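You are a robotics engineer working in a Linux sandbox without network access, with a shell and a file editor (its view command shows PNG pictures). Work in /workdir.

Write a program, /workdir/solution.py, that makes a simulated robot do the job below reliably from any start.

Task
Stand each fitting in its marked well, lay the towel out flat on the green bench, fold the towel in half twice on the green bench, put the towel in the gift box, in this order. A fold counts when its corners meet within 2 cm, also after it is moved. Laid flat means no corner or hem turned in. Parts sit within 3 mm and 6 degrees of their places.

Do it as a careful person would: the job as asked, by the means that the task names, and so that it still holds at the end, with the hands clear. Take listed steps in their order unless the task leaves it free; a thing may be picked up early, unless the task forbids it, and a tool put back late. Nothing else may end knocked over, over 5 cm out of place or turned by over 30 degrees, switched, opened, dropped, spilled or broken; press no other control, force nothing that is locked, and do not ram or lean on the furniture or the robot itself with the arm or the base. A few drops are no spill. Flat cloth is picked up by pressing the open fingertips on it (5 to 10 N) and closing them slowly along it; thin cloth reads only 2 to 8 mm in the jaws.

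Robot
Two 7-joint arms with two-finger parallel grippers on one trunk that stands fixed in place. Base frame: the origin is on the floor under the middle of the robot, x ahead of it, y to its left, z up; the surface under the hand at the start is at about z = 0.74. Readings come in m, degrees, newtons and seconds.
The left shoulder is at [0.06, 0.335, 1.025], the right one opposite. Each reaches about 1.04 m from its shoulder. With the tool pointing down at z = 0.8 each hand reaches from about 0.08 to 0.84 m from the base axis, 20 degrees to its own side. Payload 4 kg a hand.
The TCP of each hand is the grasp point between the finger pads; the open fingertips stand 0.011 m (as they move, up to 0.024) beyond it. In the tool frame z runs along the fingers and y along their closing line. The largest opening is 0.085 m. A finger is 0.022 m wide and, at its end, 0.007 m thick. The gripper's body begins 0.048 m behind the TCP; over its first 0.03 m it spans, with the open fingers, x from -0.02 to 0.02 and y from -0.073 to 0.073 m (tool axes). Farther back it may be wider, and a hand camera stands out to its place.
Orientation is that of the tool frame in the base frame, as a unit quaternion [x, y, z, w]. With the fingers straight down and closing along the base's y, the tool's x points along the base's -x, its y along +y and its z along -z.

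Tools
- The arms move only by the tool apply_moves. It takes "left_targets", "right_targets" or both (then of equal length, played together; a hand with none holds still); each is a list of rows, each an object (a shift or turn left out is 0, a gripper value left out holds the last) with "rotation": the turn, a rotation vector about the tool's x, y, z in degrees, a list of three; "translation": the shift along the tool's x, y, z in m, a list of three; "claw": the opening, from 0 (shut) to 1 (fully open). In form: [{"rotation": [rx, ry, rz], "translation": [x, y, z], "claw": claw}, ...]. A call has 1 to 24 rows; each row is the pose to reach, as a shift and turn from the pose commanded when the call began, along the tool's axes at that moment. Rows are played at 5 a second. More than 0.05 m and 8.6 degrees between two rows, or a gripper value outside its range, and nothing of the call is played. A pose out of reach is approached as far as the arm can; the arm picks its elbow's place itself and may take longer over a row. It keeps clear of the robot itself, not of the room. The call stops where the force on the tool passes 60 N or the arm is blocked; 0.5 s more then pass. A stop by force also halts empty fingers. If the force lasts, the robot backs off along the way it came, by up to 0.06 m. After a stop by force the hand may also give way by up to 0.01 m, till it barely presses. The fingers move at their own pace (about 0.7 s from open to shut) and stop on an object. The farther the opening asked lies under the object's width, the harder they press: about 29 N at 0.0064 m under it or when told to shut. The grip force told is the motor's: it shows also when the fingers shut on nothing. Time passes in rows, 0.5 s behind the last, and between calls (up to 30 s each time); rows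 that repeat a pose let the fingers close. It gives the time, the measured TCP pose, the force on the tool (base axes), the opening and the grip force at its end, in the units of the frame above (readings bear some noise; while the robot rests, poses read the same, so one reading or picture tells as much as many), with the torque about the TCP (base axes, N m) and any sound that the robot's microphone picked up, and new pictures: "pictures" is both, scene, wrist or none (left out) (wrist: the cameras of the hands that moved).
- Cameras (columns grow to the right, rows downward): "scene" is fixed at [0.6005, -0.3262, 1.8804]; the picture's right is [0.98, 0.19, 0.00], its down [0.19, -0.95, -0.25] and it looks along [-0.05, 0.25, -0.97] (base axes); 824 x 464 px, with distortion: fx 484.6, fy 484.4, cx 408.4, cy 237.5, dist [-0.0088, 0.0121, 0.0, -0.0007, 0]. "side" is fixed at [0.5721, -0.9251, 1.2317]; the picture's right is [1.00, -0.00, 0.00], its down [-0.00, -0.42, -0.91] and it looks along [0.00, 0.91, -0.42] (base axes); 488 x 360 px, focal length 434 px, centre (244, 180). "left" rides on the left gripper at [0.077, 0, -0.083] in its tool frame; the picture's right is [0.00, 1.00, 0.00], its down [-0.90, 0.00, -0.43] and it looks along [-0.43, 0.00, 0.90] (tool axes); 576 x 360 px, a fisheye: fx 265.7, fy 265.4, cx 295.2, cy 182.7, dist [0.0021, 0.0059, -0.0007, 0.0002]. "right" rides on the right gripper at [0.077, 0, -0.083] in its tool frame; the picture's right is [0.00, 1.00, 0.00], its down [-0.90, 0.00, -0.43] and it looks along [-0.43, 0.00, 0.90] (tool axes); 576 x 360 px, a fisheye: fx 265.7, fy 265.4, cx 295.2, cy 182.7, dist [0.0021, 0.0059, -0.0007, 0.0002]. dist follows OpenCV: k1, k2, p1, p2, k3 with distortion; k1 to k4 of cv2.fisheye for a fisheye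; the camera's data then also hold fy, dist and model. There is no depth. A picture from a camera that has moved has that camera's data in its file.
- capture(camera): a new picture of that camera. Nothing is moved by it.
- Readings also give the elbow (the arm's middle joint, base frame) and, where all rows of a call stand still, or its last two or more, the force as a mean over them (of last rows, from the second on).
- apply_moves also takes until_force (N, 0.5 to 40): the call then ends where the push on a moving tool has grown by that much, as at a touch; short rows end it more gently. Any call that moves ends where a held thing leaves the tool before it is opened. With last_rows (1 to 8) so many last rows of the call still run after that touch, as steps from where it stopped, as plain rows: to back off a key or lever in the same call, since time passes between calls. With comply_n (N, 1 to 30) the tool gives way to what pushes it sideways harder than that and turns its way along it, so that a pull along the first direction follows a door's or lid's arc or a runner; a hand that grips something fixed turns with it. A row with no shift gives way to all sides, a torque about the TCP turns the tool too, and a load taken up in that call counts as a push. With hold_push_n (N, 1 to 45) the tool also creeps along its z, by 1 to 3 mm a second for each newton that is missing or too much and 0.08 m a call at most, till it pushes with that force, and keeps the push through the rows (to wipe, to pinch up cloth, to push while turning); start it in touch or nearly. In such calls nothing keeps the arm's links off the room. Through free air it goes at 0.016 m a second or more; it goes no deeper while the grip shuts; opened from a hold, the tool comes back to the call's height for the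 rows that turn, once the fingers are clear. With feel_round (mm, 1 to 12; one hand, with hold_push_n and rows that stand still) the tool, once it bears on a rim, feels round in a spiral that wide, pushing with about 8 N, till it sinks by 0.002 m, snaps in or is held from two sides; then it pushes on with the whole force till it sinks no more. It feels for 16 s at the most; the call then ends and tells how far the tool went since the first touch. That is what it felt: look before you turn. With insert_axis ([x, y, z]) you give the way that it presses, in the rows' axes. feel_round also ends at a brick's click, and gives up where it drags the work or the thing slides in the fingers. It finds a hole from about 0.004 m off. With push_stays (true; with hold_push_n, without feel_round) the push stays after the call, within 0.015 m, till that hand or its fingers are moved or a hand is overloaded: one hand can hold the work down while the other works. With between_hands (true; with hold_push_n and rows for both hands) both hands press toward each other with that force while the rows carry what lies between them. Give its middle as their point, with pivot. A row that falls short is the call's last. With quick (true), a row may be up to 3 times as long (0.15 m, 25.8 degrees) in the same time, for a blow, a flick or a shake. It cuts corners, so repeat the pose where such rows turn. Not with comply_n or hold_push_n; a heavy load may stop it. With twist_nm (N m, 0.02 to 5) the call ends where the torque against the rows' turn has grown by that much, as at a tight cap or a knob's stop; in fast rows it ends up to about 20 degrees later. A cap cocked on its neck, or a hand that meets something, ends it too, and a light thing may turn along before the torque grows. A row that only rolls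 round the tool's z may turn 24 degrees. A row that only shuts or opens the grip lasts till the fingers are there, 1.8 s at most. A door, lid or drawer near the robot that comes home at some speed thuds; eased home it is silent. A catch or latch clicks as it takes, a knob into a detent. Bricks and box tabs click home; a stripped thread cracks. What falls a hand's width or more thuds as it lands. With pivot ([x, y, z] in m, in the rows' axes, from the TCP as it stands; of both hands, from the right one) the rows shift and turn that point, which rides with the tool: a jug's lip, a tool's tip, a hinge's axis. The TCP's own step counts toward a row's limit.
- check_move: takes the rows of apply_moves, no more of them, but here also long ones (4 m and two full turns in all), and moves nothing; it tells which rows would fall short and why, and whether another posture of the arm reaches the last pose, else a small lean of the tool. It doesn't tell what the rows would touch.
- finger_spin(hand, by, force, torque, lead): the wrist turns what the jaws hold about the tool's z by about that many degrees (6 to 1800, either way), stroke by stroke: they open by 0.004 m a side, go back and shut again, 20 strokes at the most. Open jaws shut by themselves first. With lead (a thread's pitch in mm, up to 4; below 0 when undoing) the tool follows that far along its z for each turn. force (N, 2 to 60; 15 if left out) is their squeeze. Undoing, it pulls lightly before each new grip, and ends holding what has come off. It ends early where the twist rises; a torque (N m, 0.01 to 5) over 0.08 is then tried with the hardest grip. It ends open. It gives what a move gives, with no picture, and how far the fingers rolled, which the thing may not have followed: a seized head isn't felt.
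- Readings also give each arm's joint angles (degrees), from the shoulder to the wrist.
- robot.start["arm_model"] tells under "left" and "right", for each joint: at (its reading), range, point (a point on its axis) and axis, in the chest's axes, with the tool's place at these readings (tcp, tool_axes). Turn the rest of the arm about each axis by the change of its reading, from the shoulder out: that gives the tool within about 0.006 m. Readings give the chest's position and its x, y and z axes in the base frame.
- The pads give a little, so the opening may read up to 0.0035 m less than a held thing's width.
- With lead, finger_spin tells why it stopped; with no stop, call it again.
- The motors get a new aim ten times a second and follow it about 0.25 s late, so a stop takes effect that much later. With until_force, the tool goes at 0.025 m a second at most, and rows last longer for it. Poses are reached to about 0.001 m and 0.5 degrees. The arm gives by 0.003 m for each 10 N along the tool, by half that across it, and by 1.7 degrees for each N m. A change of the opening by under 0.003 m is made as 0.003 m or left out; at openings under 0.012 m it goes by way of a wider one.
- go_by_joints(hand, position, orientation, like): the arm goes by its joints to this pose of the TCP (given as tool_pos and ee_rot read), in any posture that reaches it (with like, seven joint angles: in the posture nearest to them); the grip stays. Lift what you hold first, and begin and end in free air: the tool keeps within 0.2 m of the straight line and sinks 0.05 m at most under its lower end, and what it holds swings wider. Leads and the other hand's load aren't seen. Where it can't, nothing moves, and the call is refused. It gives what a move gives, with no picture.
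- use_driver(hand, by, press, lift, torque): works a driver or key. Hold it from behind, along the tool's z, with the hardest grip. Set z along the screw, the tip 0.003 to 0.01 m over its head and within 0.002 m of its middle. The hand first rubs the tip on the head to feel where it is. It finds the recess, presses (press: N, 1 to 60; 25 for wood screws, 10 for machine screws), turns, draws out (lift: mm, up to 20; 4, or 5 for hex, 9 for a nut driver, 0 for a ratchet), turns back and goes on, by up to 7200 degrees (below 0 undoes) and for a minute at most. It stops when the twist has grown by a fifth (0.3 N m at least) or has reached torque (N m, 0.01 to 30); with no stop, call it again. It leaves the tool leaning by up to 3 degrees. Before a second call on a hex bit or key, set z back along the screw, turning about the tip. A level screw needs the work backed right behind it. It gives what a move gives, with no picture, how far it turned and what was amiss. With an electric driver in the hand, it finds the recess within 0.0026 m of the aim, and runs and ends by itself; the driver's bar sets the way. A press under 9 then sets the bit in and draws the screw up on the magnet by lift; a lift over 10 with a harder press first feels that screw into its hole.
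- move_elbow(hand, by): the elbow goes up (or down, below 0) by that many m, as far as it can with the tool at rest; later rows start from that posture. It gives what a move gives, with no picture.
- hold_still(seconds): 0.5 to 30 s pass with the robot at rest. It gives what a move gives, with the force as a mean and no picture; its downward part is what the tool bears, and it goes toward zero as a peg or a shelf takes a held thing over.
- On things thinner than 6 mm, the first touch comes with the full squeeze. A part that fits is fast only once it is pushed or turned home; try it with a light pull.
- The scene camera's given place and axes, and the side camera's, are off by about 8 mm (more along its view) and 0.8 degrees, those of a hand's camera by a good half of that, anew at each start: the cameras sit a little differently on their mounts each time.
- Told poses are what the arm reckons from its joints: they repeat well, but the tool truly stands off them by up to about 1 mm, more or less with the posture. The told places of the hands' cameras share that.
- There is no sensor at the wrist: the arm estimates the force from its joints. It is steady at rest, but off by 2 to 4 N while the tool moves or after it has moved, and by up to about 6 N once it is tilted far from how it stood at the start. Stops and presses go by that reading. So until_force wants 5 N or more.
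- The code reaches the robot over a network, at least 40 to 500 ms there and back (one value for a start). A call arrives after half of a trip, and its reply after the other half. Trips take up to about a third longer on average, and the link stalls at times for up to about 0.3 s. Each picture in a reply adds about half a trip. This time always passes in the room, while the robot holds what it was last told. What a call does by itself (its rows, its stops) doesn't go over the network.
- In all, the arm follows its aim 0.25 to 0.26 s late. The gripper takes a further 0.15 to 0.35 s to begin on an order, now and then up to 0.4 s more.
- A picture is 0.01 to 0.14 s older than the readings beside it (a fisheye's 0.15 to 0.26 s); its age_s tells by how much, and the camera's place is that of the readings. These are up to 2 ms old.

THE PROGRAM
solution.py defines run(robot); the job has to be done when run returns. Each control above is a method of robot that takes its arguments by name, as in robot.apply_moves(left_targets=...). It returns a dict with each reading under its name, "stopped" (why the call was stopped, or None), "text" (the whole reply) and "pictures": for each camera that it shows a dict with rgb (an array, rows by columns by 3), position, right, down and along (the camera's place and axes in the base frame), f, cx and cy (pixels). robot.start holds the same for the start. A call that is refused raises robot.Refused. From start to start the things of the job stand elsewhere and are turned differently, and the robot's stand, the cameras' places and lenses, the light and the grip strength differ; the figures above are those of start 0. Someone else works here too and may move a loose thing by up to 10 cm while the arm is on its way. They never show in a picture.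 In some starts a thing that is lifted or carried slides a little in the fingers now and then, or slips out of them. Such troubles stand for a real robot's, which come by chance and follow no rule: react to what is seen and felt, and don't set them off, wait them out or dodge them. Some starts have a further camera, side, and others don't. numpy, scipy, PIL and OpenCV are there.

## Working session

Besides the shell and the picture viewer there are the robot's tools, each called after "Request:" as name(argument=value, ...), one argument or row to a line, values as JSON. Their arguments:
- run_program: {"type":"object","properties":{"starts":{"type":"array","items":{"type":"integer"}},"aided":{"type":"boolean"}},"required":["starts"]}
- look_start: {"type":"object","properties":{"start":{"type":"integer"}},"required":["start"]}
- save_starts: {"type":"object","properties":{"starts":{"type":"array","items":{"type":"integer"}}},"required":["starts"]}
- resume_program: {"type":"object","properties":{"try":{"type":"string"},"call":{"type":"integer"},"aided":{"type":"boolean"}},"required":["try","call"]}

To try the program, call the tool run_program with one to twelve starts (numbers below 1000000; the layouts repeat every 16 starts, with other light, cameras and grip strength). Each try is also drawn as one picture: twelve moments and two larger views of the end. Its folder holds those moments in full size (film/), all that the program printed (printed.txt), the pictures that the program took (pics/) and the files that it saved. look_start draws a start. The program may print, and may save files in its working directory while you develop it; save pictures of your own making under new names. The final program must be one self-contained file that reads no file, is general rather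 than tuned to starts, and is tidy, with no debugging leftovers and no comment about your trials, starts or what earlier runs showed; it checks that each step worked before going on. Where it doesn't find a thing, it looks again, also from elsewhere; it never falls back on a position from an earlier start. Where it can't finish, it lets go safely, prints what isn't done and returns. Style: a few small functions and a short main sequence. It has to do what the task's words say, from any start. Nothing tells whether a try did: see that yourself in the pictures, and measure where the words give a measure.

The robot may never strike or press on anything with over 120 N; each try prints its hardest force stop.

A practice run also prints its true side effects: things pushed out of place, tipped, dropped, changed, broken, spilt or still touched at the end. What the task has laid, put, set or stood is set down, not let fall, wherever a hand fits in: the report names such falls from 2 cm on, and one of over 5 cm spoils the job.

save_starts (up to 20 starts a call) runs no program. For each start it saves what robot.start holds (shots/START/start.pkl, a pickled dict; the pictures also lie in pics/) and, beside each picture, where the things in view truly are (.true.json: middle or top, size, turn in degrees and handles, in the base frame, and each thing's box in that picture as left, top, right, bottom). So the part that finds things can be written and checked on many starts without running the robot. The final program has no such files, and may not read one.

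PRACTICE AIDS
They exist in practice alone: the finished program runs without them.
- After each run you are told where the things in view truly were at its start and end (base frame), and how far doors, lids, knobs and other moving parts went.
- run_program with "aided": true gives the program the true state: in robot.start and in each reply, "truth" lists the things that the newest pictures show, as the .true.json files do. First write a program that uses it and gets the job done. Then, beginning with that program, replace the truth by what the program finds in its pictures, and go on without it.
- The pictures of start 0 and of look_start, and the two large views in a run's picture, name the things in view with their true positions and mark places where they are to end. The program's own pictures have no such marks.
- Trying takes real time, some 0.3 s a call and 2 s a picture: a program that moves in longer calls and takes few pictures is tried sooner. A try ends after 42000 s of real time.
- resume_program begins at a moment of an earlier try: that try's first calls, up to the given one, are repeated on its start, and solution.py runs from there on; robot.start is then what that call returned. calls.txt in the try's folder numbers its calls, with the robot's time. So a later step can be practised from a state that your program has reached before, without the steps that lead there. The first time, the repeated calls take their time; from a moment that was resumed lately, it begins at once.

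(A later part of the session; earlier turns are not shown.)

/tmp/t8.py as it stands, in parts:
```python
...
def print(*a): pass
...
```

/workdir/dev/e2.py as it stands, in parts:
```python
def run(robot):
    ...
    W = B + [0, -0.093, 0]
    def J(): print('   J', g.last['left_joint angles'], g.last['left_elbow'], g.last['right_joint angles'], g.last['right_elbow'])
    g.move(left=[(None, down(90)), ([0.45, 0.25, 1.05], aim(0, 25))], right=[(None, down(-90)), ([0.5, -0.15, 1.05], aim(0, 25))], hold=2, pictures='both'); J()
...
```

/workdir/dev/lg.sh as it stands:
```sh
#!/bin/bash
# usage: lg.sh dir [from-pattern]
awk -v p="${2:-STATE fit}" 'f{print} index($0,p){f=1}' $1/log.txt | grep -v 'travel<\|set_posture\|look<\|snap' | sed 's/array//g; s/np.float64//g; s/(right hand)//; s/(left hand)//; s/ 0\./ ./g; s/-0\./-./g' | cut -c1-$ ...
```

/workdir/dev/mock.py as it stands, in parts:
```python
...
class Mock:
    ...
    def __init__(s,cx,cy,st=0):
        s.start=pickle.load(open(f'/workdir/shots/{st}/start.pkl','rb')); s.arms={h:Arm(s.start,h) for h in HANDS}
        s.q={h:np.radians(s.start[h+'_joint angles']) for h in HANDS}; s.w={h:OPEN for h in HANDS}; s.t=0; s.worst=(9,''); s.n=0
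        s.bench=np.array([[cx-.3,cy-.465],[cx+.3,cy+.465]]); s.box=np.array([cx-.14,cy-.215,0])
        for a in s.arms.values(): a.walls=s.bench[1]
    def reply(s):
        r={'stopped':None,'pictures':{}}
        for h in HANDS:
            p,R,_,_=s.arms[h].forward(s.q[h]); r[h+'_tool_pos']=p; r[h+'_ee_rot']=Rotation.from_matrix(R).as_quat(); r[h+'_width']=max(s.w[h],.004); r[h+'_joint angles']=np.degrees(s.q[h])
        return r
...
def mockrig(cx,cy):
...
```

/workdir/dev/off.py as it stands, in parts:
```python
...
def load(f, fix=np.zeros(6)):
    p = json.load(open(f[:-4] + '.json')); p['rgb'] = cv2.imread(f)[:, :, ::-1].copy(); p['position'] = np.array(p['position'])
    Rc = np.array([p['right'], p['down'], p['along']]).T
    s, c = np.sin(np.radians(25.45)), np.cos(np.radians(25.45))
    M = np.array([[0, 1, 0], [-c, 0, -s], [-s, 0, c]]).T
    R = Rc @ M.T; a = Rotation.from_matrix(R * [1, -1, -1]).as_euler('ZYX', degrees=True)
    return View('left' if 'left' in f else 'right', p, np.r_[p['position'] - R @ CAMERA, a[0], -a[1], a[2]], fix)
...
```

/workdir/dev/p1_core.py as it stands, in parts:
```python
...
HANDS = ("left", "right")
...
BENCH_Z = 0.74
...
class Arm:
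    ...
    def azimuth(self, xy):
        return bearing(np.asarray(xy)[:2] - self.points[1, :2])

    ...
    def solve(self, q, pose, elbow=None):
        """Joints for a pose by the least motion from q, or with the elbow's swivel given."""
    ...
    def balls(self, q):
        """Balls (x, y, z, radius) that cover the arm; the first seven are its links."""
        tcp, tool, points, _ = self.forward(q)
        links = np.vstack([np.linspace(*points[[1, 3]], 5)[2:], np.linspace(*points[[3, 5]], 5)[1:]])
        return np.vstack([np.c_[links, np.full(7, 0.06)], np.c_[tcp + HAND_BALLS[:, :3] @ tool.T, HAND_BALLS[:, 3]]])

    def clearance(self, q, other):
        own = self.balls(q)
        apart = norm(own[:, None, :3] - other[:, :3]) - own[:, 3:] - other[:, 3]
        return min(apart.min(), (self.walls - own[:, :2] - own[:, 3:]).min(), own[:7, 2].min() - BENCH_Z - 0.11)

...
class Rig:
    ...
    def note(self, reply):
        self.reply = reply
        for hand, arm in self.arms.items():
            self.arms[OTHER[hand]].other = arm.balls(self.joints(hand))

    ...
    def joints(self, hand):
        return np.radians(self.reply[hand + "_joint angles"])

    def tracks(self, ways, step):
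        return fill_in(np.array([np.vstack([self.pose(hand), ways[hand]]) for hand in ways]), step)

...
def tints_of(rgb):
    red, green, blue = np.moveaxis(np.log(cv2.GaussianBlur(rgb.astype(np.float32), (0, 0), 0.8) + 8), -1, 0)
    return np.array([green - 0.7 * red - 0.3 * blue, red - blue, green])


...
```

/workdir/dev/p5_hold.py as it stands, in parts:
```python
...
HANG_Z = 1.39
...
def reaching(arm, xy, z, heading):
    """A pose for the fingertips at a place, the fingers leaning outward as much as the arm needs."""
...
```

View /tmp/a.png

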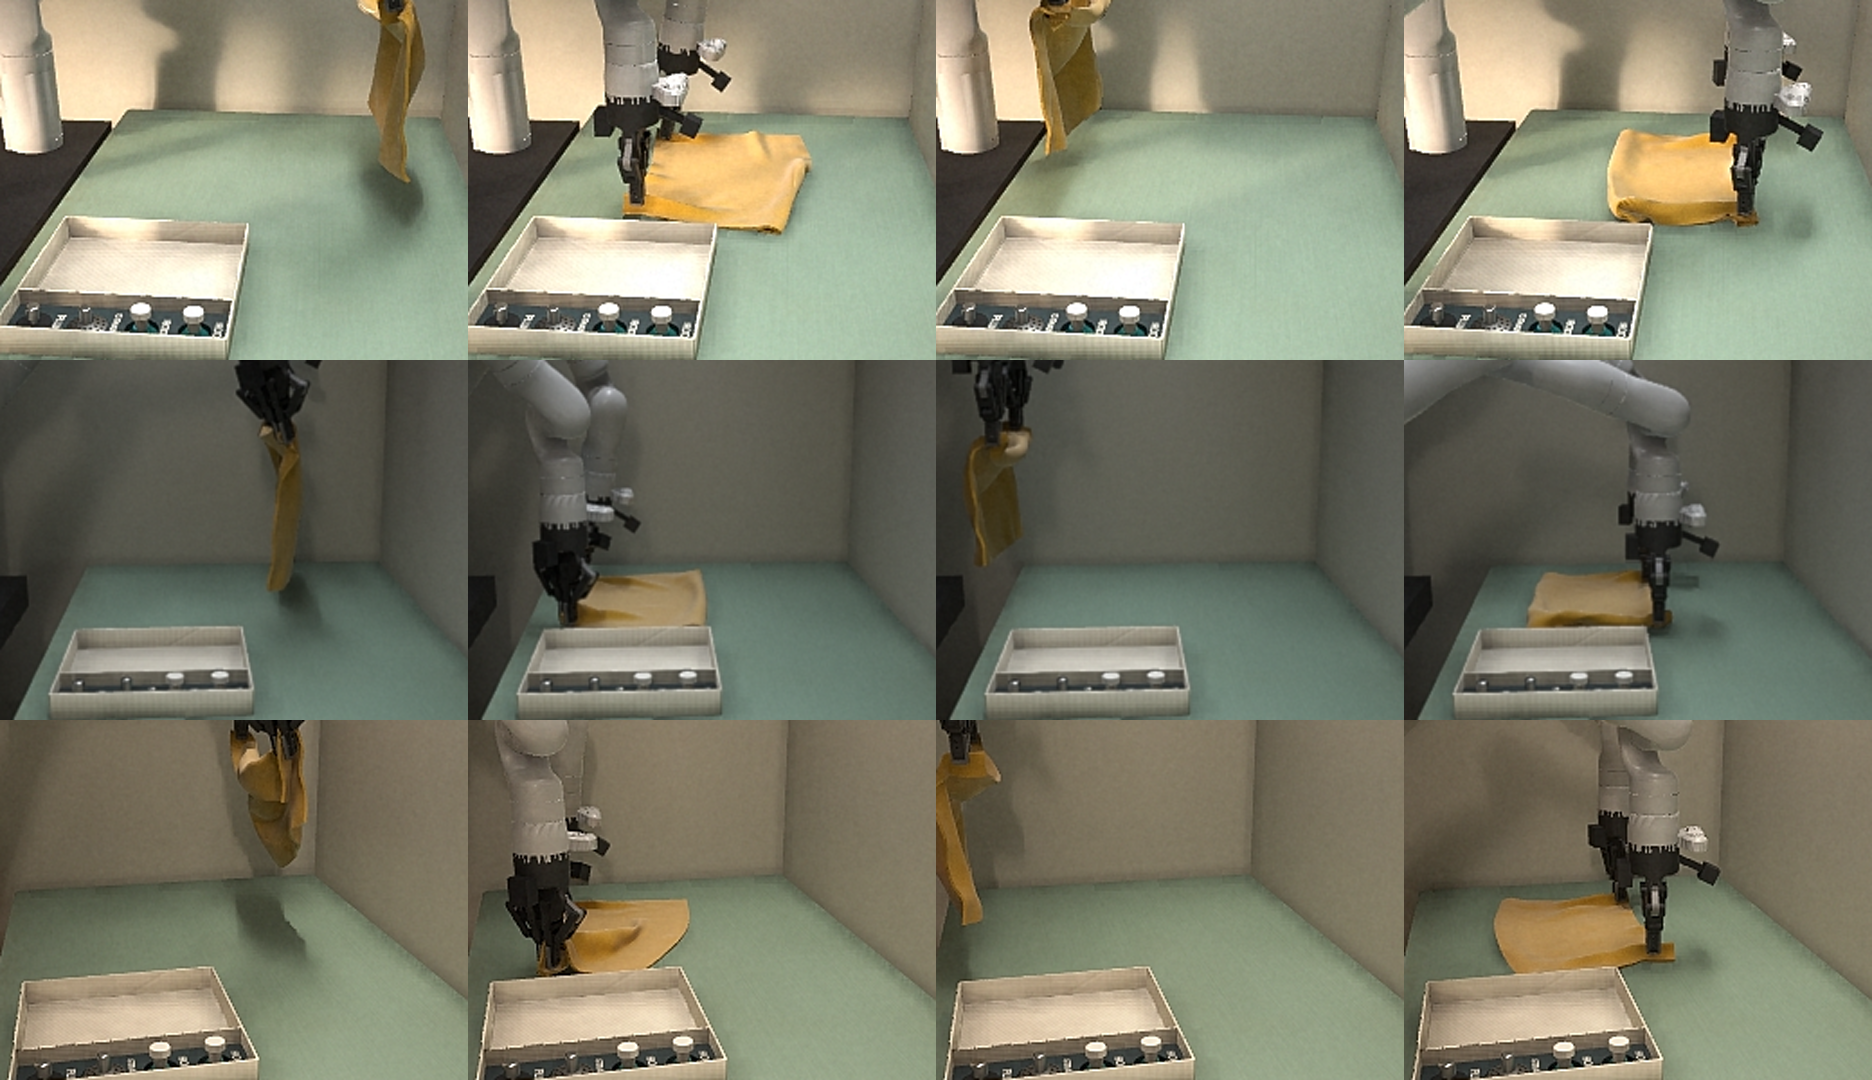

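```bash
cd /workdir/runs; for s in 1 2; do ../dev/lg.sh 007_start$s 'STATE fit' 140| grep -v '^      T' | grep -B4 'no room'; done; echo; grep -h -B1 '^dist' 007_start{1,2,3,4,5,6,9,12,13}/log.txt | python3 -c "
import sys,re
L=[l for l in sys.stdin if l[:2]!='--']
for a,b in zip(L[::2],L[1::2]):
    cs=re.findall(r'\], (\d+), (\d)\)',a); ds=re.findall(r'\d\.\d+',b)
    print(a.split()[2],' '.join('%s/%s%s'%(d[1:],c[0],'*'*int(c[1])) for d,c in zip(ds,cs)))
"; sed -n '68,100p' 007_start0/log.txt | grep -v '^      T' | cut -c1-130; python3 - <<'E'
import pickle
last=None
for n,L in pickle.load(open('007_start5/log.pkl','rb')):
    for t in L.get('truth') or []:
        if t['name']=='gift box' and 'centre' in t and t['centre']!=last: last=t['centre']; print(n,last)
E
```

```text
231 418s(26) pinch<pinch_tip L .5382 -.0333 .7660 h-113 t-0 r0 w5.6 F-1,-2,8  
232 418s(7) lift<pinch L .5379 -.0310 .7683 h-113 t-0 r0 w5.6 F0,-1,0  
233 422s(35) carry<hang L .5346 -.0300 1.1725 h-113 t2 r9 w5.2 F1,-0,-1  
234 423s(9) raise_elbows<carry L .5345 -.0298 1.1724 h-113 t2 r9 w5.2 F1,-0,-1  
MISHAP a move would leave an arm no room
306 538s(6) raise_elbows<carry L .6001 .1479 1.3213 h-19 t30 r-0 w3.2 F-1,-2,1  
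307 540s(14) raise_elbows<carry R .6106 -.1972 1.0858 h14 t0 r0 w2.8 F-0,-2,-0  
308 544s(37) carry<lay L .3383 .3737 1.0313 h-30 t24 r18 w3.2 F-1,-3,2 R .3495 -.0433 1.0337 h45 t-0 r0 w2.8 F-0,1,-3  
311 546s(8) raise_elbows<carry L .3387 .3742 1.0314 h-30 t24 r18 w3.2 F-0,-3,-0  
MISHAP a move would leave an arm no room

0.367 .066/21 .122/102 .215/97 .269/91*
0.353 .098/69 .016/32 .079/45
0.513 .348/91* .053/52 .076/43 .388/119 .423/48
0.462 .064/56 .362/76 .354/53 .267/127 .209/97*
0.573 .43/99* .416/108 .322/95* .241/97*
0.709 .177/90* .06/68 .339/138 .376/147 .433/91*
0.274 .161/94* .078/12 .251/55 .223/84
0.452 .216/93* .433/30
0.616 .058/85 .06/134 .449/41 .337/93* .234/90*
0.428 .39/109 .426/33 .314/94* .191/135
0.618 .048/74* .365/93* .378/131
0.297 .061/22 .24/109 .278/133 .311/96
0.533 .047/41 .067/48 .396/36 .336/93*
0.408 .239/89* .055/33 .245/122 .246/139
0.529 .307/90* .208/98 .061/16 .382/66 .381/128
0.456 .221/93* .453/61
0.711 .067/54 .373/75 .38/92*
0.459 .312/91* .219/93* .026/22 .064/73 .379/120
0.449 .128/158 .072/30 .423/131 .447/58 .346/93*
0.266 .069/57 .204/96* .247/86*
0.554 .232/86* .054/62 .408/57 .336/89*
64 134s(5) stand_fitting<stand_fittings R 0.6380 -0.1341 0.8356 h18 t15 r-0 w0.0 F-1,1,-1 !5 (right hand): the held thing left the
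65 136s(3) let_go<stand_fitting R 0.6379 -0.1340 0.8356 h18 t15 r-0 w20.0 F-1,0,-1  
66 137s(3) lift<let_go R 0.6378 -0.1344 0.8959 h18 t15 r-0 w20.0 F-0,-1,0  
67 139s(6) travel<pick_fitting R 0.7208 -0.2765 0.8196 h5 t15 r-0 w84.8 F0,-2,-0  
68 140s(5) look<pick_fitting R 0.7208 -0.2765 0.8198 h5 t15 r-0 w84.8 F0,-2,-0  PIC
69 142s(5) pick_fitting<stand_fitting R 0.7719 -0.2777 0.8189 h5 t15 r0 w41.6 F-1,-0,-0  
70 144s(5) pick_fitting<stand_fitting R 0.7716 -0.2766 0.7882 h5 t15 r-0 w41.6 F-0,0,0  
71 146s(3) pick_fitting<stand_fitting R 0.7717 -0.2766 0.7887 h5 t15 r-0 w41.6 F-0,0,0  
72 148s(6) pick_fitting<stand_fitting R 0.7712 -0.2774 0.7886 h5 t15 r0 w22.0 F-0,-1,-1  
73 149s(6) pick_fitting<stand_fitting R 0.7720 -0.2770 0.8351 h5 t15 r0 w22.0 F-1,-1,-1  
74 153s(11) stand_fitting<stand_fittings R 0.4181 -0.2512 0.8327 h13 t15 r-0 w22.0 F-1,0,-0  
75 154s(5) look<stand_fitting R 0.4186 -0.2513 0.8323 h13 t15 r0 w22.0 F-1,0,-0  PIC
well [-0.5397  0.1112]
76 155s(6) stand_fitting<stand_fittings R 0.4657 -0.2409 0.8340 h13 t15 r0 w22.0 F-0,0,-1  
77 156s(4) seat_fitting<stand_fitting R 0.4675 -0.2398 0.8060 h13 t15 r-0 w22.0 F-1,-1,1  
78 158s(3) seat_fitting<stand_fitting R 0.4667 -0.2400 0.8044 h13 t15 r-0 w22.0 F-1,-1,0  
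79 160s(7) seat_fitting<stand_fitting R 0.4662 -0.2401 0.7927 h13 t15 r0 w22.0 F0,1,1 !7 (right hand): the force on the tool chang
80 161s(3) let_go<stand_fitting R 0.4665 -0.2401 0.7927 h13 t15 r0 w31.2 F0,1,1  
81 163s(3) lift<let_go R 0.4664 -0.2404 0.8534 h13 t15 r-0 w31.2 F-1,0,-1  
82 165s(5) travel<park R 0.4167 -0.3596 1.0730 h0 t10 r-0 w85.2 F-1,0,1  
83 168s(7) travel<look_at L 0.5923 0.1779 0.9920 h-16 t25 r-0 w85.2 F0,-0,-0  
84 169s(4) look<look_at L 0.5923 0.1783 0.9926 h-16 t25 r-0 w85.2 F-0,-0,-0  PIC
85 172s(6) travel<park L 0.3391 0.3601 1.1036 h0 t-0 r0 w85.2 F1,-0,-0  
86 175s(6) travel<pick_fitting R 0.6780 -0.1076 0.8111 h20 t25 r-0 w85.2 F1,-1,1  
87 176s(4) look<pick_fitting R 0.6784 -0.1081 0.8116 h20 t25 r0 w85.2 F1,-1,0  PIC
88 180s(6) travel<look_at R 0.4684 -0.2715 0.9926 h9 t25 r-0 w85.2 F1,-1,-1  
89 180s(3) look<look_at R 0.4688 -0.2711 0.9922 h9 t25 r-0 w85.2 F0,0,-1  PIC
90 184s(6) travel<pick_fitting R 0.6779 -0.1039 0.8131 h21 t25 r0 w85.2 F0,-2,-0  
91 185s(3) look<pick_fitting R 0.6781 -0.1044 0.8138 h20 t25 r0 w85.2 F0,-1,-0  PIC
92 189s(8) travel<park R 0.4151 -0.3610 1.0717 h0 t10 r0 w85.2 F-0,-0,-1  
93 190s(3) travel<look_at L 0.4067 0.2673 0.9928 h-11 t25 r0 w85.2 F-1,0,1  
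94 192s(3) look<look_at L 0.4069 0.2678 0.9923 h-11 t25 r0 w85.2 F-1,0,1  PIC
95 194s(5) travel<park L 0.3405 0.3596 1.1024 h-0 t0 r-0 w85.2 F0,-0,0  
1 [0.345, -0.195, 0.757]
53 [0.349, -0.19, 0.757]
54 [0.35, -0.19, 0.757]
```

```bash
cd /workdir/runs; grep -v '^      T' 007_start0/log.txt | sed -n '62,68p' | cut -c1-130; echo; grep -v '^      T' 007_start5/log.txt | sed -n '46,72p' | cut -c1-140; grep -c "held thing left" 007_start*/log.txt | tr '\n' ' '; python3 - <<'E'
import pickle,cv2,numpy as np
for n,L in pickle.load(open('007_start0/log.pkl','rb')):
    if n in (58,64,65,68,87): print(n,[t for t in L.get('truth') or [] if 'hook' in t['name'] and t['centre'][1]>-.2])
ims=[cv2.resize(cv2.imread('007_start0/v/%03d_right.png'%n)[20:220,180:420],None,fx=3,fy=3,interpolation=cv2.INTER_CUBIC) for n in (68,87)]
cv2.imwrite('/tmp/a.png',np.hstack(ims))
E
```

```text
59 126s(7) pick_fitting<stand_fitting R 0.7546 -0.0704 0.8183 h20 t15 r0 w41.6 F0,0,-0  
60 128s(5) pick_fitting<stand_fitting R 0.7558 -0.0704 0.7883 h21 t15 r-0 w41.6 F-0,0,0  
61 129s(3) pick_fitting<stand_fitting R 0.7553 -0.0707 0.7883 h20 t15 r0 w41.6 F-0,-0,-1  
62 131s(5) pick_fitting<stand_fitting R 0.7554 -0.0706 0.7886 h20 t15 r0 w22.0 F-0,-0,-1  
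63 133s(7) pick_fitting<stand_fitting R 0.7552 -0.0707 0.8343 h21 t15 r-0 w22.0 F1,-2,0  
64 134s(5) stand_fitting<stand_fittings R 0.6380 -0.1341 0.8356 h18 t15 r-0 w0.0 F-1,1,-1 !5 (right hand): the held thing left the
65 136s(3) let_go<stand_fitting R 0.6379 -0.1340 0.8356 h18 t15 r-0 w20.0 F-1,0,-1  

44 102s(2) pick_fitting<stand_fitting R 0.6365 -0.3581 0.7850 h-2 t25 r0 w42.0 F-3,0,2  
45 104s(6) pick_fitting<stand_fitting R 0.6364 -0.3580 0.7847 h-2 t25 r0 w13.7 F-3,0,2  
46 106s(5) pick_fitting<stand_fitting R 0.6348 -0.3577 0.8304 h-3 t25 r0 w13.7 F-2,-1,1  
47 109s(12) stand_fitting<stand_fittings R 0.3019 -0.2341 0.8305 h-79 t25 r0 w13.7 F-2,1,0  
48 110s(5) look<stand_fitting R 0.3020 -0.2341 0.8302 h-79 t25 r0 w13.7 F-2,1,0  PIC
well [-0.1589  0.3214]
49 111s(6) stand_fitting<stand_fittings R 0.3103 -0.2813 0.8298 h-80 t25 r-0 w13.7 F-2,1,0  
50 112s(4) seat_fitting<stand_fitting R 0.3104 -0.2808 0.8016 h-80 t25 r0 w13.7 F-1,-0,0  
51 114s(3) seat_fitting<stand_fitting R 0.3109 -0.2812 0.8003 h-80 t25 r0 w13.7 F-2,0,0  
52 115s(6) seat_fitting<stand_fitting R 0.3110 -0.2812 0.7965 h-80 t25 r0 w13.7 F-2,0,2 !5 (right hand): the force on the tool changed by as
53 133s(86) seat_fitting<stand_fitting R 0.3121 -0.2751 0.7944 h-79 t25 r-1 w13.7 F-5,2,8  
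    ['chest position: [-0.0001, 0.0001, 1.0249]', 'chest axes: [[1.0, 0.0, 0.0002], [0.0, 1.0, -0.0001], [-0.0002, 0.0001, 1.0]]']
54 137s(15) stand_fitting<stand_fittings R 0.6381 -0.3576 0.7958 h-2 t25 r-0 w13.7 F-2,-1,2  
55 139s(7) stand_fitting<stand_fittings R 0.6376 -0.3576 0.7907 h-3 t25 r0 w13.7 F-2,-1,3 !7 (right hand): the force on the tool changed by 
56 140s(3) let_go<stand_fitting R 0.6377 -0.3575 0.7907 h-3 t25 r0 w22.8 F-2,-1,2  
57 142s(4) lift<let_go R 0.6374 -0.3579 0.8510 h-2 t25 r0 w22.8 F-2,0,2  
58 144s(4) travel<park R 0.4167 -0.3590 1.0725 h0 t10 r-0 w85.1 F-2,-0,2  
59 147s(5) travel<look_at L 0.4952 0.1379 0.9917 h-24 t25 r-0 w85.1 F-0,0,-1  
60 148s(3) look<look_at L 0.4953 0.1378 0.9926 h-24 t25 r-0 w85.1 F-0,0,-1  PIC
61 150s(5) travel<park L 0.3400 0.3607 1.1029 h0 t0 r-0 w85.1 F0,-1,0  
62 153s(6) travel<pick_fitting R 0.6036 -0.3492 0.8123 h-1 t25 r-0 w85.1 F-2,-0,3  
63 154s(3) look<pick_fitting R 0.6034 -0.3488 0.8127 h-1 t25 r-0 w85.1 F-2,-0,4  PIC
64 157s(6) travel<look_at R 0.3662 -0.3165 0.9915 h3 t25 r0 w85.1 F-2,0,2  
65 158s(3) look<look_at R 0.3668 -0.3162 0.9914 h3 t25 r0 w85.1 F-2,0,2  PIC
66 162s(7) travel<pick_fitting R 0.5302 -0.4029 0.8122 h-8 t25 r-0 w85.1 F-3,0,1  
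67 162s(3) look<pick_fitting R 0.5302 -0.4026 0.8125 h-8 t25 r-0 w85.1 F-3,0,1  PIC
68 165s(4) pick_fitting<stand_fitting R 0.5607 -0.4078 0.8149 h-8 t25 r0 w42.4 F-2,0,2  
007_start0/log.txt:1 007_start1/log.txt:1 007_start10/log.txt:0 007_start12/log.txt:0 007_start13/log.txt:0 007_start2/log.txt:0 007_start3/log.txt:0 007_start4/log.txt:1 007_start5/log.txt:1 007_start6/log.txt:0 007_start7/log.txt:0 007_start9/log.txt:0 58 [{'name': 'suction hook', 'centre': [0.761, -0.069, 0.759], 'size': [0.035, 0.035, 0.038], 'yaw': 162.0, 'tilt': 0, 'foot_top_z': [0.74, 0.778]}]
64 [{'name': 'suction hook', 'centre': [0.717, -0.086, 0.754], 'size': [0.035, 0.035, 0.038], 'yaw': 139.0, 'tilt': 102, 'foot_top_z': [0.731, 0.776]}]
65 [{'name': 'suction hook', 'centre': [0.717, -0.086, 0.754], 'size': [0.035, 0.035, 0.038], 'yaw': 139.0, 'tilt': 102, 'foot_top_z': [0.731, 0.776]}]
68 [{'name': 'suction hook', 'centre': [0.717, -0.086, 0.754], 'size': [0.035, 0.035, 0.038], 'yaw': 139.0, 'tilt': 102, 'foot_top_z': [0.731, 0.776]}]
87 [{'name': 'suction hook', 'centre': [0.717, -0.086, 0.754], 'size': [0.035, 0.035, 0.038], 'yaw': 139.0, 'tilt': 102, 'foot_top_z': [0.731, 0.776]}]
```

View /tmp/a.png

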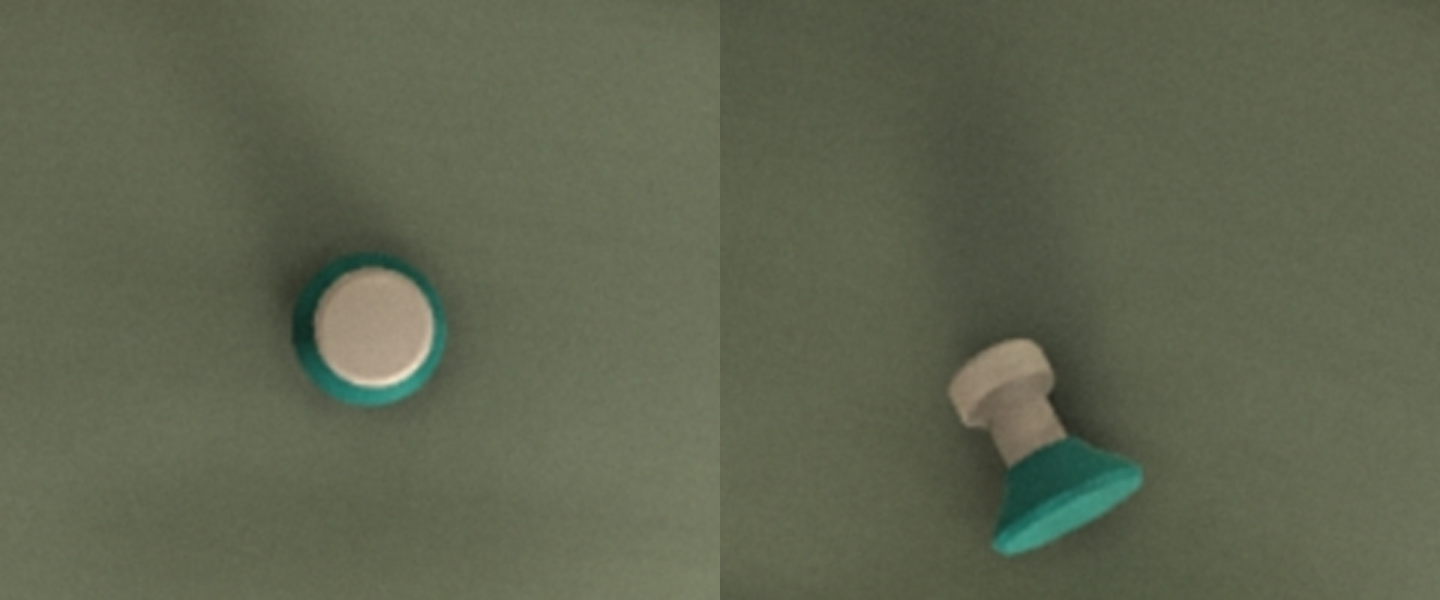

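```bash
cd /workdir/runs; for s in 1 4 5; do grep -v '^      T' 007_start$s/log.txt | grep -B1 -A1 "held thing left" | cut -c1-150; done; cat > /tmp/t11.py <<'E'
exec(open('/workdir/dev/mock.py').read())
VERB=True
def at(d,n,cx,cy):
    m,rig,site=mockrig(cx,cy); L=dict(pickle.load(open(d+'/log.pkl','rb')))[n]
    m.q={h:np.radians(L[h+'_joint angles']) for h in HANDS}; m.w={h:L[h+'_width'] for h in HANDS}; rig.heading={'left':0,'right':0}; rig.note(m.reply()); print(L['left_joint angles'],L['right_joint angles']); return m,rig,site
def trace(rig,ways):
    J={h:rig.joints(h) for h in HANDS}
    for poses in rig.tracks(ways,.04).swapaxes(0,1):
        for h,p in zip(ways,poses): J[h]=rig.arms[h].solve(J[h],p)
        h='left'; a=rig.arms[h]; own=a.balls(J[h]); print(poses[0].round(2),np.degrees(J[h]).round(),'%.3f wall %.3f'%(a.clearance(J[h],rig.arms['right'].balls(J['right'])),(a.walls-own[:,:2]-own[:,3:]).min()))
VERB=False
m,rig,site=at('007_start1',234,.535,.02); a=rig.arms['left']; trace(rig,{'left':reaching(a,site.hanging,HANG_Z,a.azimuth(site.hanging))})
m,rig,site=at('007_start2',311,.485,.02); e=site.middle+(.15,-.01)
trace(rig,{h:[reaching(a,e+(-s,a.side*.21),BENCH_Z+u,hd) for s,u in ((.17,.19),(.03,.07),(0,.045))] for (h,a),hd in zip(rig.arms.items(),(-30,45))})
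E
python3 /tmp/t11.py
```

```text
249 447s(7) pinch<pinch_tip L 0.5084 0.0794 0.7556 h-59 t0 r-0 w70.4 F-0,1,2 !10 (left hand): the force on the tool changed by as much as  
250 449s(11) pinch<pinch_tip L 0.5089 0.0784 0.7606 h-59 t0 r-0 w49.6 F0,-1,0 !4 (left hand): the held thing left the tool; the commanded p 
251 452s(23) pinch<pinch_tip L 0.5097 0.0765 0.7635 h-59 t1 r0 w5.2 F-1,-1,7  
254 447s(4) pinch<pinch_tip L 0.5996 0.3578 0.7562 h-75 t0 r-0 w69.9 F-0,-0,2 !10 (left hand): the force on the tool changed by as much as  
255 449s(5) pinch<pinch_tip L 0.5997 0.3577 0.7604 h-75 t-0 r0 w52.5 F-1,1,-0 !4 (left hand): the held thing left the tool; the commanded p 
256 452s(13) pinch<pinch_tip L 0.6000 0.3575 0.7641 h-75 t-0 r0 w3.6 F-2,-0,6  
169 357s(7) pinch<pinch_tip L 0.6323 -0.0660 0.7563 h-97 t0 r0 w70.5 F1,-0,2 !10 (left hand): the force on the tool changed by as much as  
170 360s(10) pinch<pinch_tip L 0.6313 -0.0671 0.7607 h-97 t0 r-0 w52.4 F0,1,0 !4 (left hand): the held thing left the tool; the commanded p 
171 362s(21) pinch<pinch_tip L 0.6316 -0.0680 0.7642 h-97 t0 r-0 w4.4 F-2,-2,7  
[30.5, 38.0, -22.5, 31.4, 15.7, 102.5, 70.2] [13.2, -1.0, 18.6, 103.5, -0.5, 67.4, 5.4]
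[   0.54   -0.03    1.18 -108.86    5.43    8.86] [ 30.  40. -22.  25.  14. 106.  67.] 0.157 wall 0.157
[   0.55   -0.03    1.2  -104.7     8.46    8.36] [ 30.  42. -22.  20.  12. 109.  64.] 0.159 wall 0.159
[   0.55   -0.03    1.21 -100.53   11.49    7.87] [ 30.  43. -22.  14.  11. 112.  60.] 0.161 wall 0.161
[  0.56  -0.03   1.22 -96.37  14.52   7.38] [ 30.  45. -23.   7.  10. 114.  57.] 0.164 wall 0.164Traceback (most recent call last):
  File "/tmp/t11.py", line 12, in <module>
    m,rig,site=at('007_start1',234,.535,.02); a=rig.arms['left']; trace(rig,{'left':reaching(a,site.hanging,HANG_Z,a.azimuth(site.hanging))})
                                                                  ~~~~~^^^^^^^^^^^^^^^^^^^^^^^^^^^^^^^^^^^^^^^^^^^^^^^^^^^^^^^^^^^^^^^^^^^^^^
  File "/tmp/t11.py", line 10, in trace
    h='left'; a=rig.arms[h]; own=a.balls(J[h]); print(poses[0].round(2),np.degrees(J[h]).round(),'%.3f wall %.3f'%(a.clearance(J[h],rig.arms['right'].balls(J['right'])),(a.walls-own[:,:2]-own[:,3:]).min()))
                                 ~~~~~~~^^^^^^
  File "/workdir/dev/p1_core.py", line 139, in balls
    tcp, tool, points, _ = self.forward(q)
                           ~~~~~~~~~~~~^^^
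  File "/workdir/dev/p1_core.py", line 108, in forward
    own_turns = Rotation.from_rotvec(self.axes * (q - self.at)[:, None]).as_matrix()
                                                  ~~^~~~~~~~~
TypeError: unsupported operand type(s) for -: 'NoneType' and 'float'
```

```bash
cd /workdir/runs; sed -i '/007_start1/d' /tmp/t11.py; python3 /tmp/t11.py; cat > /tmp/t12.py <<'E'
exec(open('/workdir/dev/off.py').read())
ims=[]
for s in (1,2,3,4,5,6,7,9,10,12,13):
    d='/workdir/runs/007_start%d'%s; S=pickle.load(open(d+'/fit.pkl','rb'))
    ns=[int(l.split()[0]) for l in open(d+'/log.txt') if 'look<take_lowest' in l]
    for n in (ns[0],ns[-1]):
        v=load(d+'/v/%03d_right.png'%n,S['fix']['right']); p=tints_of(v.rgb[::4,::4]).reshape(3,-1); pl=p[:,(p[2]>3.5)&(p[1]<.6)]; g=pl[0]>np.percentile(pl[0],92)-.04
        w=(tints_of(v.rgb)-np.median(pl[:,g],axis=1)[:,None,None])[1]
        im=np.zeros((*w.shape,3),np.uint8)
        for t,c in ((.2,(90,0,0)),(.3,(200,0,0)),(.4,(0,160,0)),(.5,(0,255,255)),(.6,(0,128,255)),(.9,(255,255,255))): im[w>t]=c
        ims.append(cv2.resize(im,None,fx=.55,fy=.55,interpolation=cv2.INTER_NEAREST))
ims+=[ims[0]*0]*2
cv2.imwrite('/tmp/b.png',np.vstack([np.hstack(ims[i:i+6]) for i in range(0,24,6)]))
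E
python3 /tmp/t12.py
```

```text
[7.5, -23.7, 9.2, 134.0, 11.6, 40.6, 21.0] [42.2, 14.9, -3.0, 91.5, 0.7, 73.8, -0.5]
[  0.37   0.37   1.01 -29.87  19.71  15.17] [ 10. -15.  14. 131.   9.  39.  25.] 0.045 wall 0.045
[  0.39   0.37   0.99 -29.91  15.84  12.07] [ 13.  -6.  19. 127.   4.  40.  31.] 0.044 wall 0.044
[  0.42   0.38   0.97 -29.96  11.97   8.97] [ 14.   2.  22. 121.  -2.  42.  38.] 0.043 wall 0.043
[  0.45   0.38   0.95 -30.     8.1    5.87] [ 13.  11.  23. 115.  -7.  45.  44.] 0.042 wall 0.042
[  0.47   0.38   0.93 -30.     6.48   4.69] [ 11.  18.  22. 111. -10.  45.  46.] 0.042 wall 0.042
[  0.5    0.38   0.9  -30.     4.86   3.52] [ 10.  24.  21. 106. -13.  46.  48.] 0.042 wall 0.042
[  0.53   0.38   0.88 -30.     3.24   2.35] [  8.  31.  21. 100. -14.  48.  48.] 0.042 wall 0.042
[  0.56   0.38   0.86 -30.     1.62   1.17] [  7.  37.  20.  93. -15.  50.  48.] 0.042 wall 0.042
[  0.59   0.38   0.83 -30.     0.     0.  ] [  6.  43.  19.  86. -16.  54.  48.] 0.041 wall 0.041
[  0.59   0.38   0.83 -30.     4.6    3.12] [  6.  41.  18.  93. -18.  44.  49.] 0.042 wall 0.042
[  0.59   0.38   0.83 -30.     9.2    6.23] [  6.  38.  17.  99. -20.  34.  51.] 0.042 wall 0.042
[  0.59   0.38   0.82 -30.    13.8    9.35] [  5.  37.  14. 105. -22.  24.  54.] 0.043 wall 0.043
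[  0.6    0.37   0.82 -30.    18.39  12.47] [  2.  36.  10. 111. -25.  13.  57.] 0.043 wall 0.043
[  0.6    0.37   0.81 -30.    22.99  15.59] [ -4.  36.   2. 116. -28.   1.  59.] 0.044 wall 0.044
[  0.6    0.37   0.81 -30.    27.59  18.7 ] [-10.  37.  -8. 121. -28. -12.  60.] 0.044 wall 0.044
[  0.6    0.37   0.81 -30.    32.19  21.82] [-15.  40. -16. 125. -25. -25.  57.] 0.019 wall 0.019
[  0.6    0.37   0.8  -30.    36.79  24.94] [-17.  44. -20. 128. -22. -38.  53.] 0.004 wall 0.004
[  0.6    0.37   0.8  -30.    41.39  28.06] [-17.  48. -21. 131. -20. -50.  49.] -0.004 wall -0.004
```

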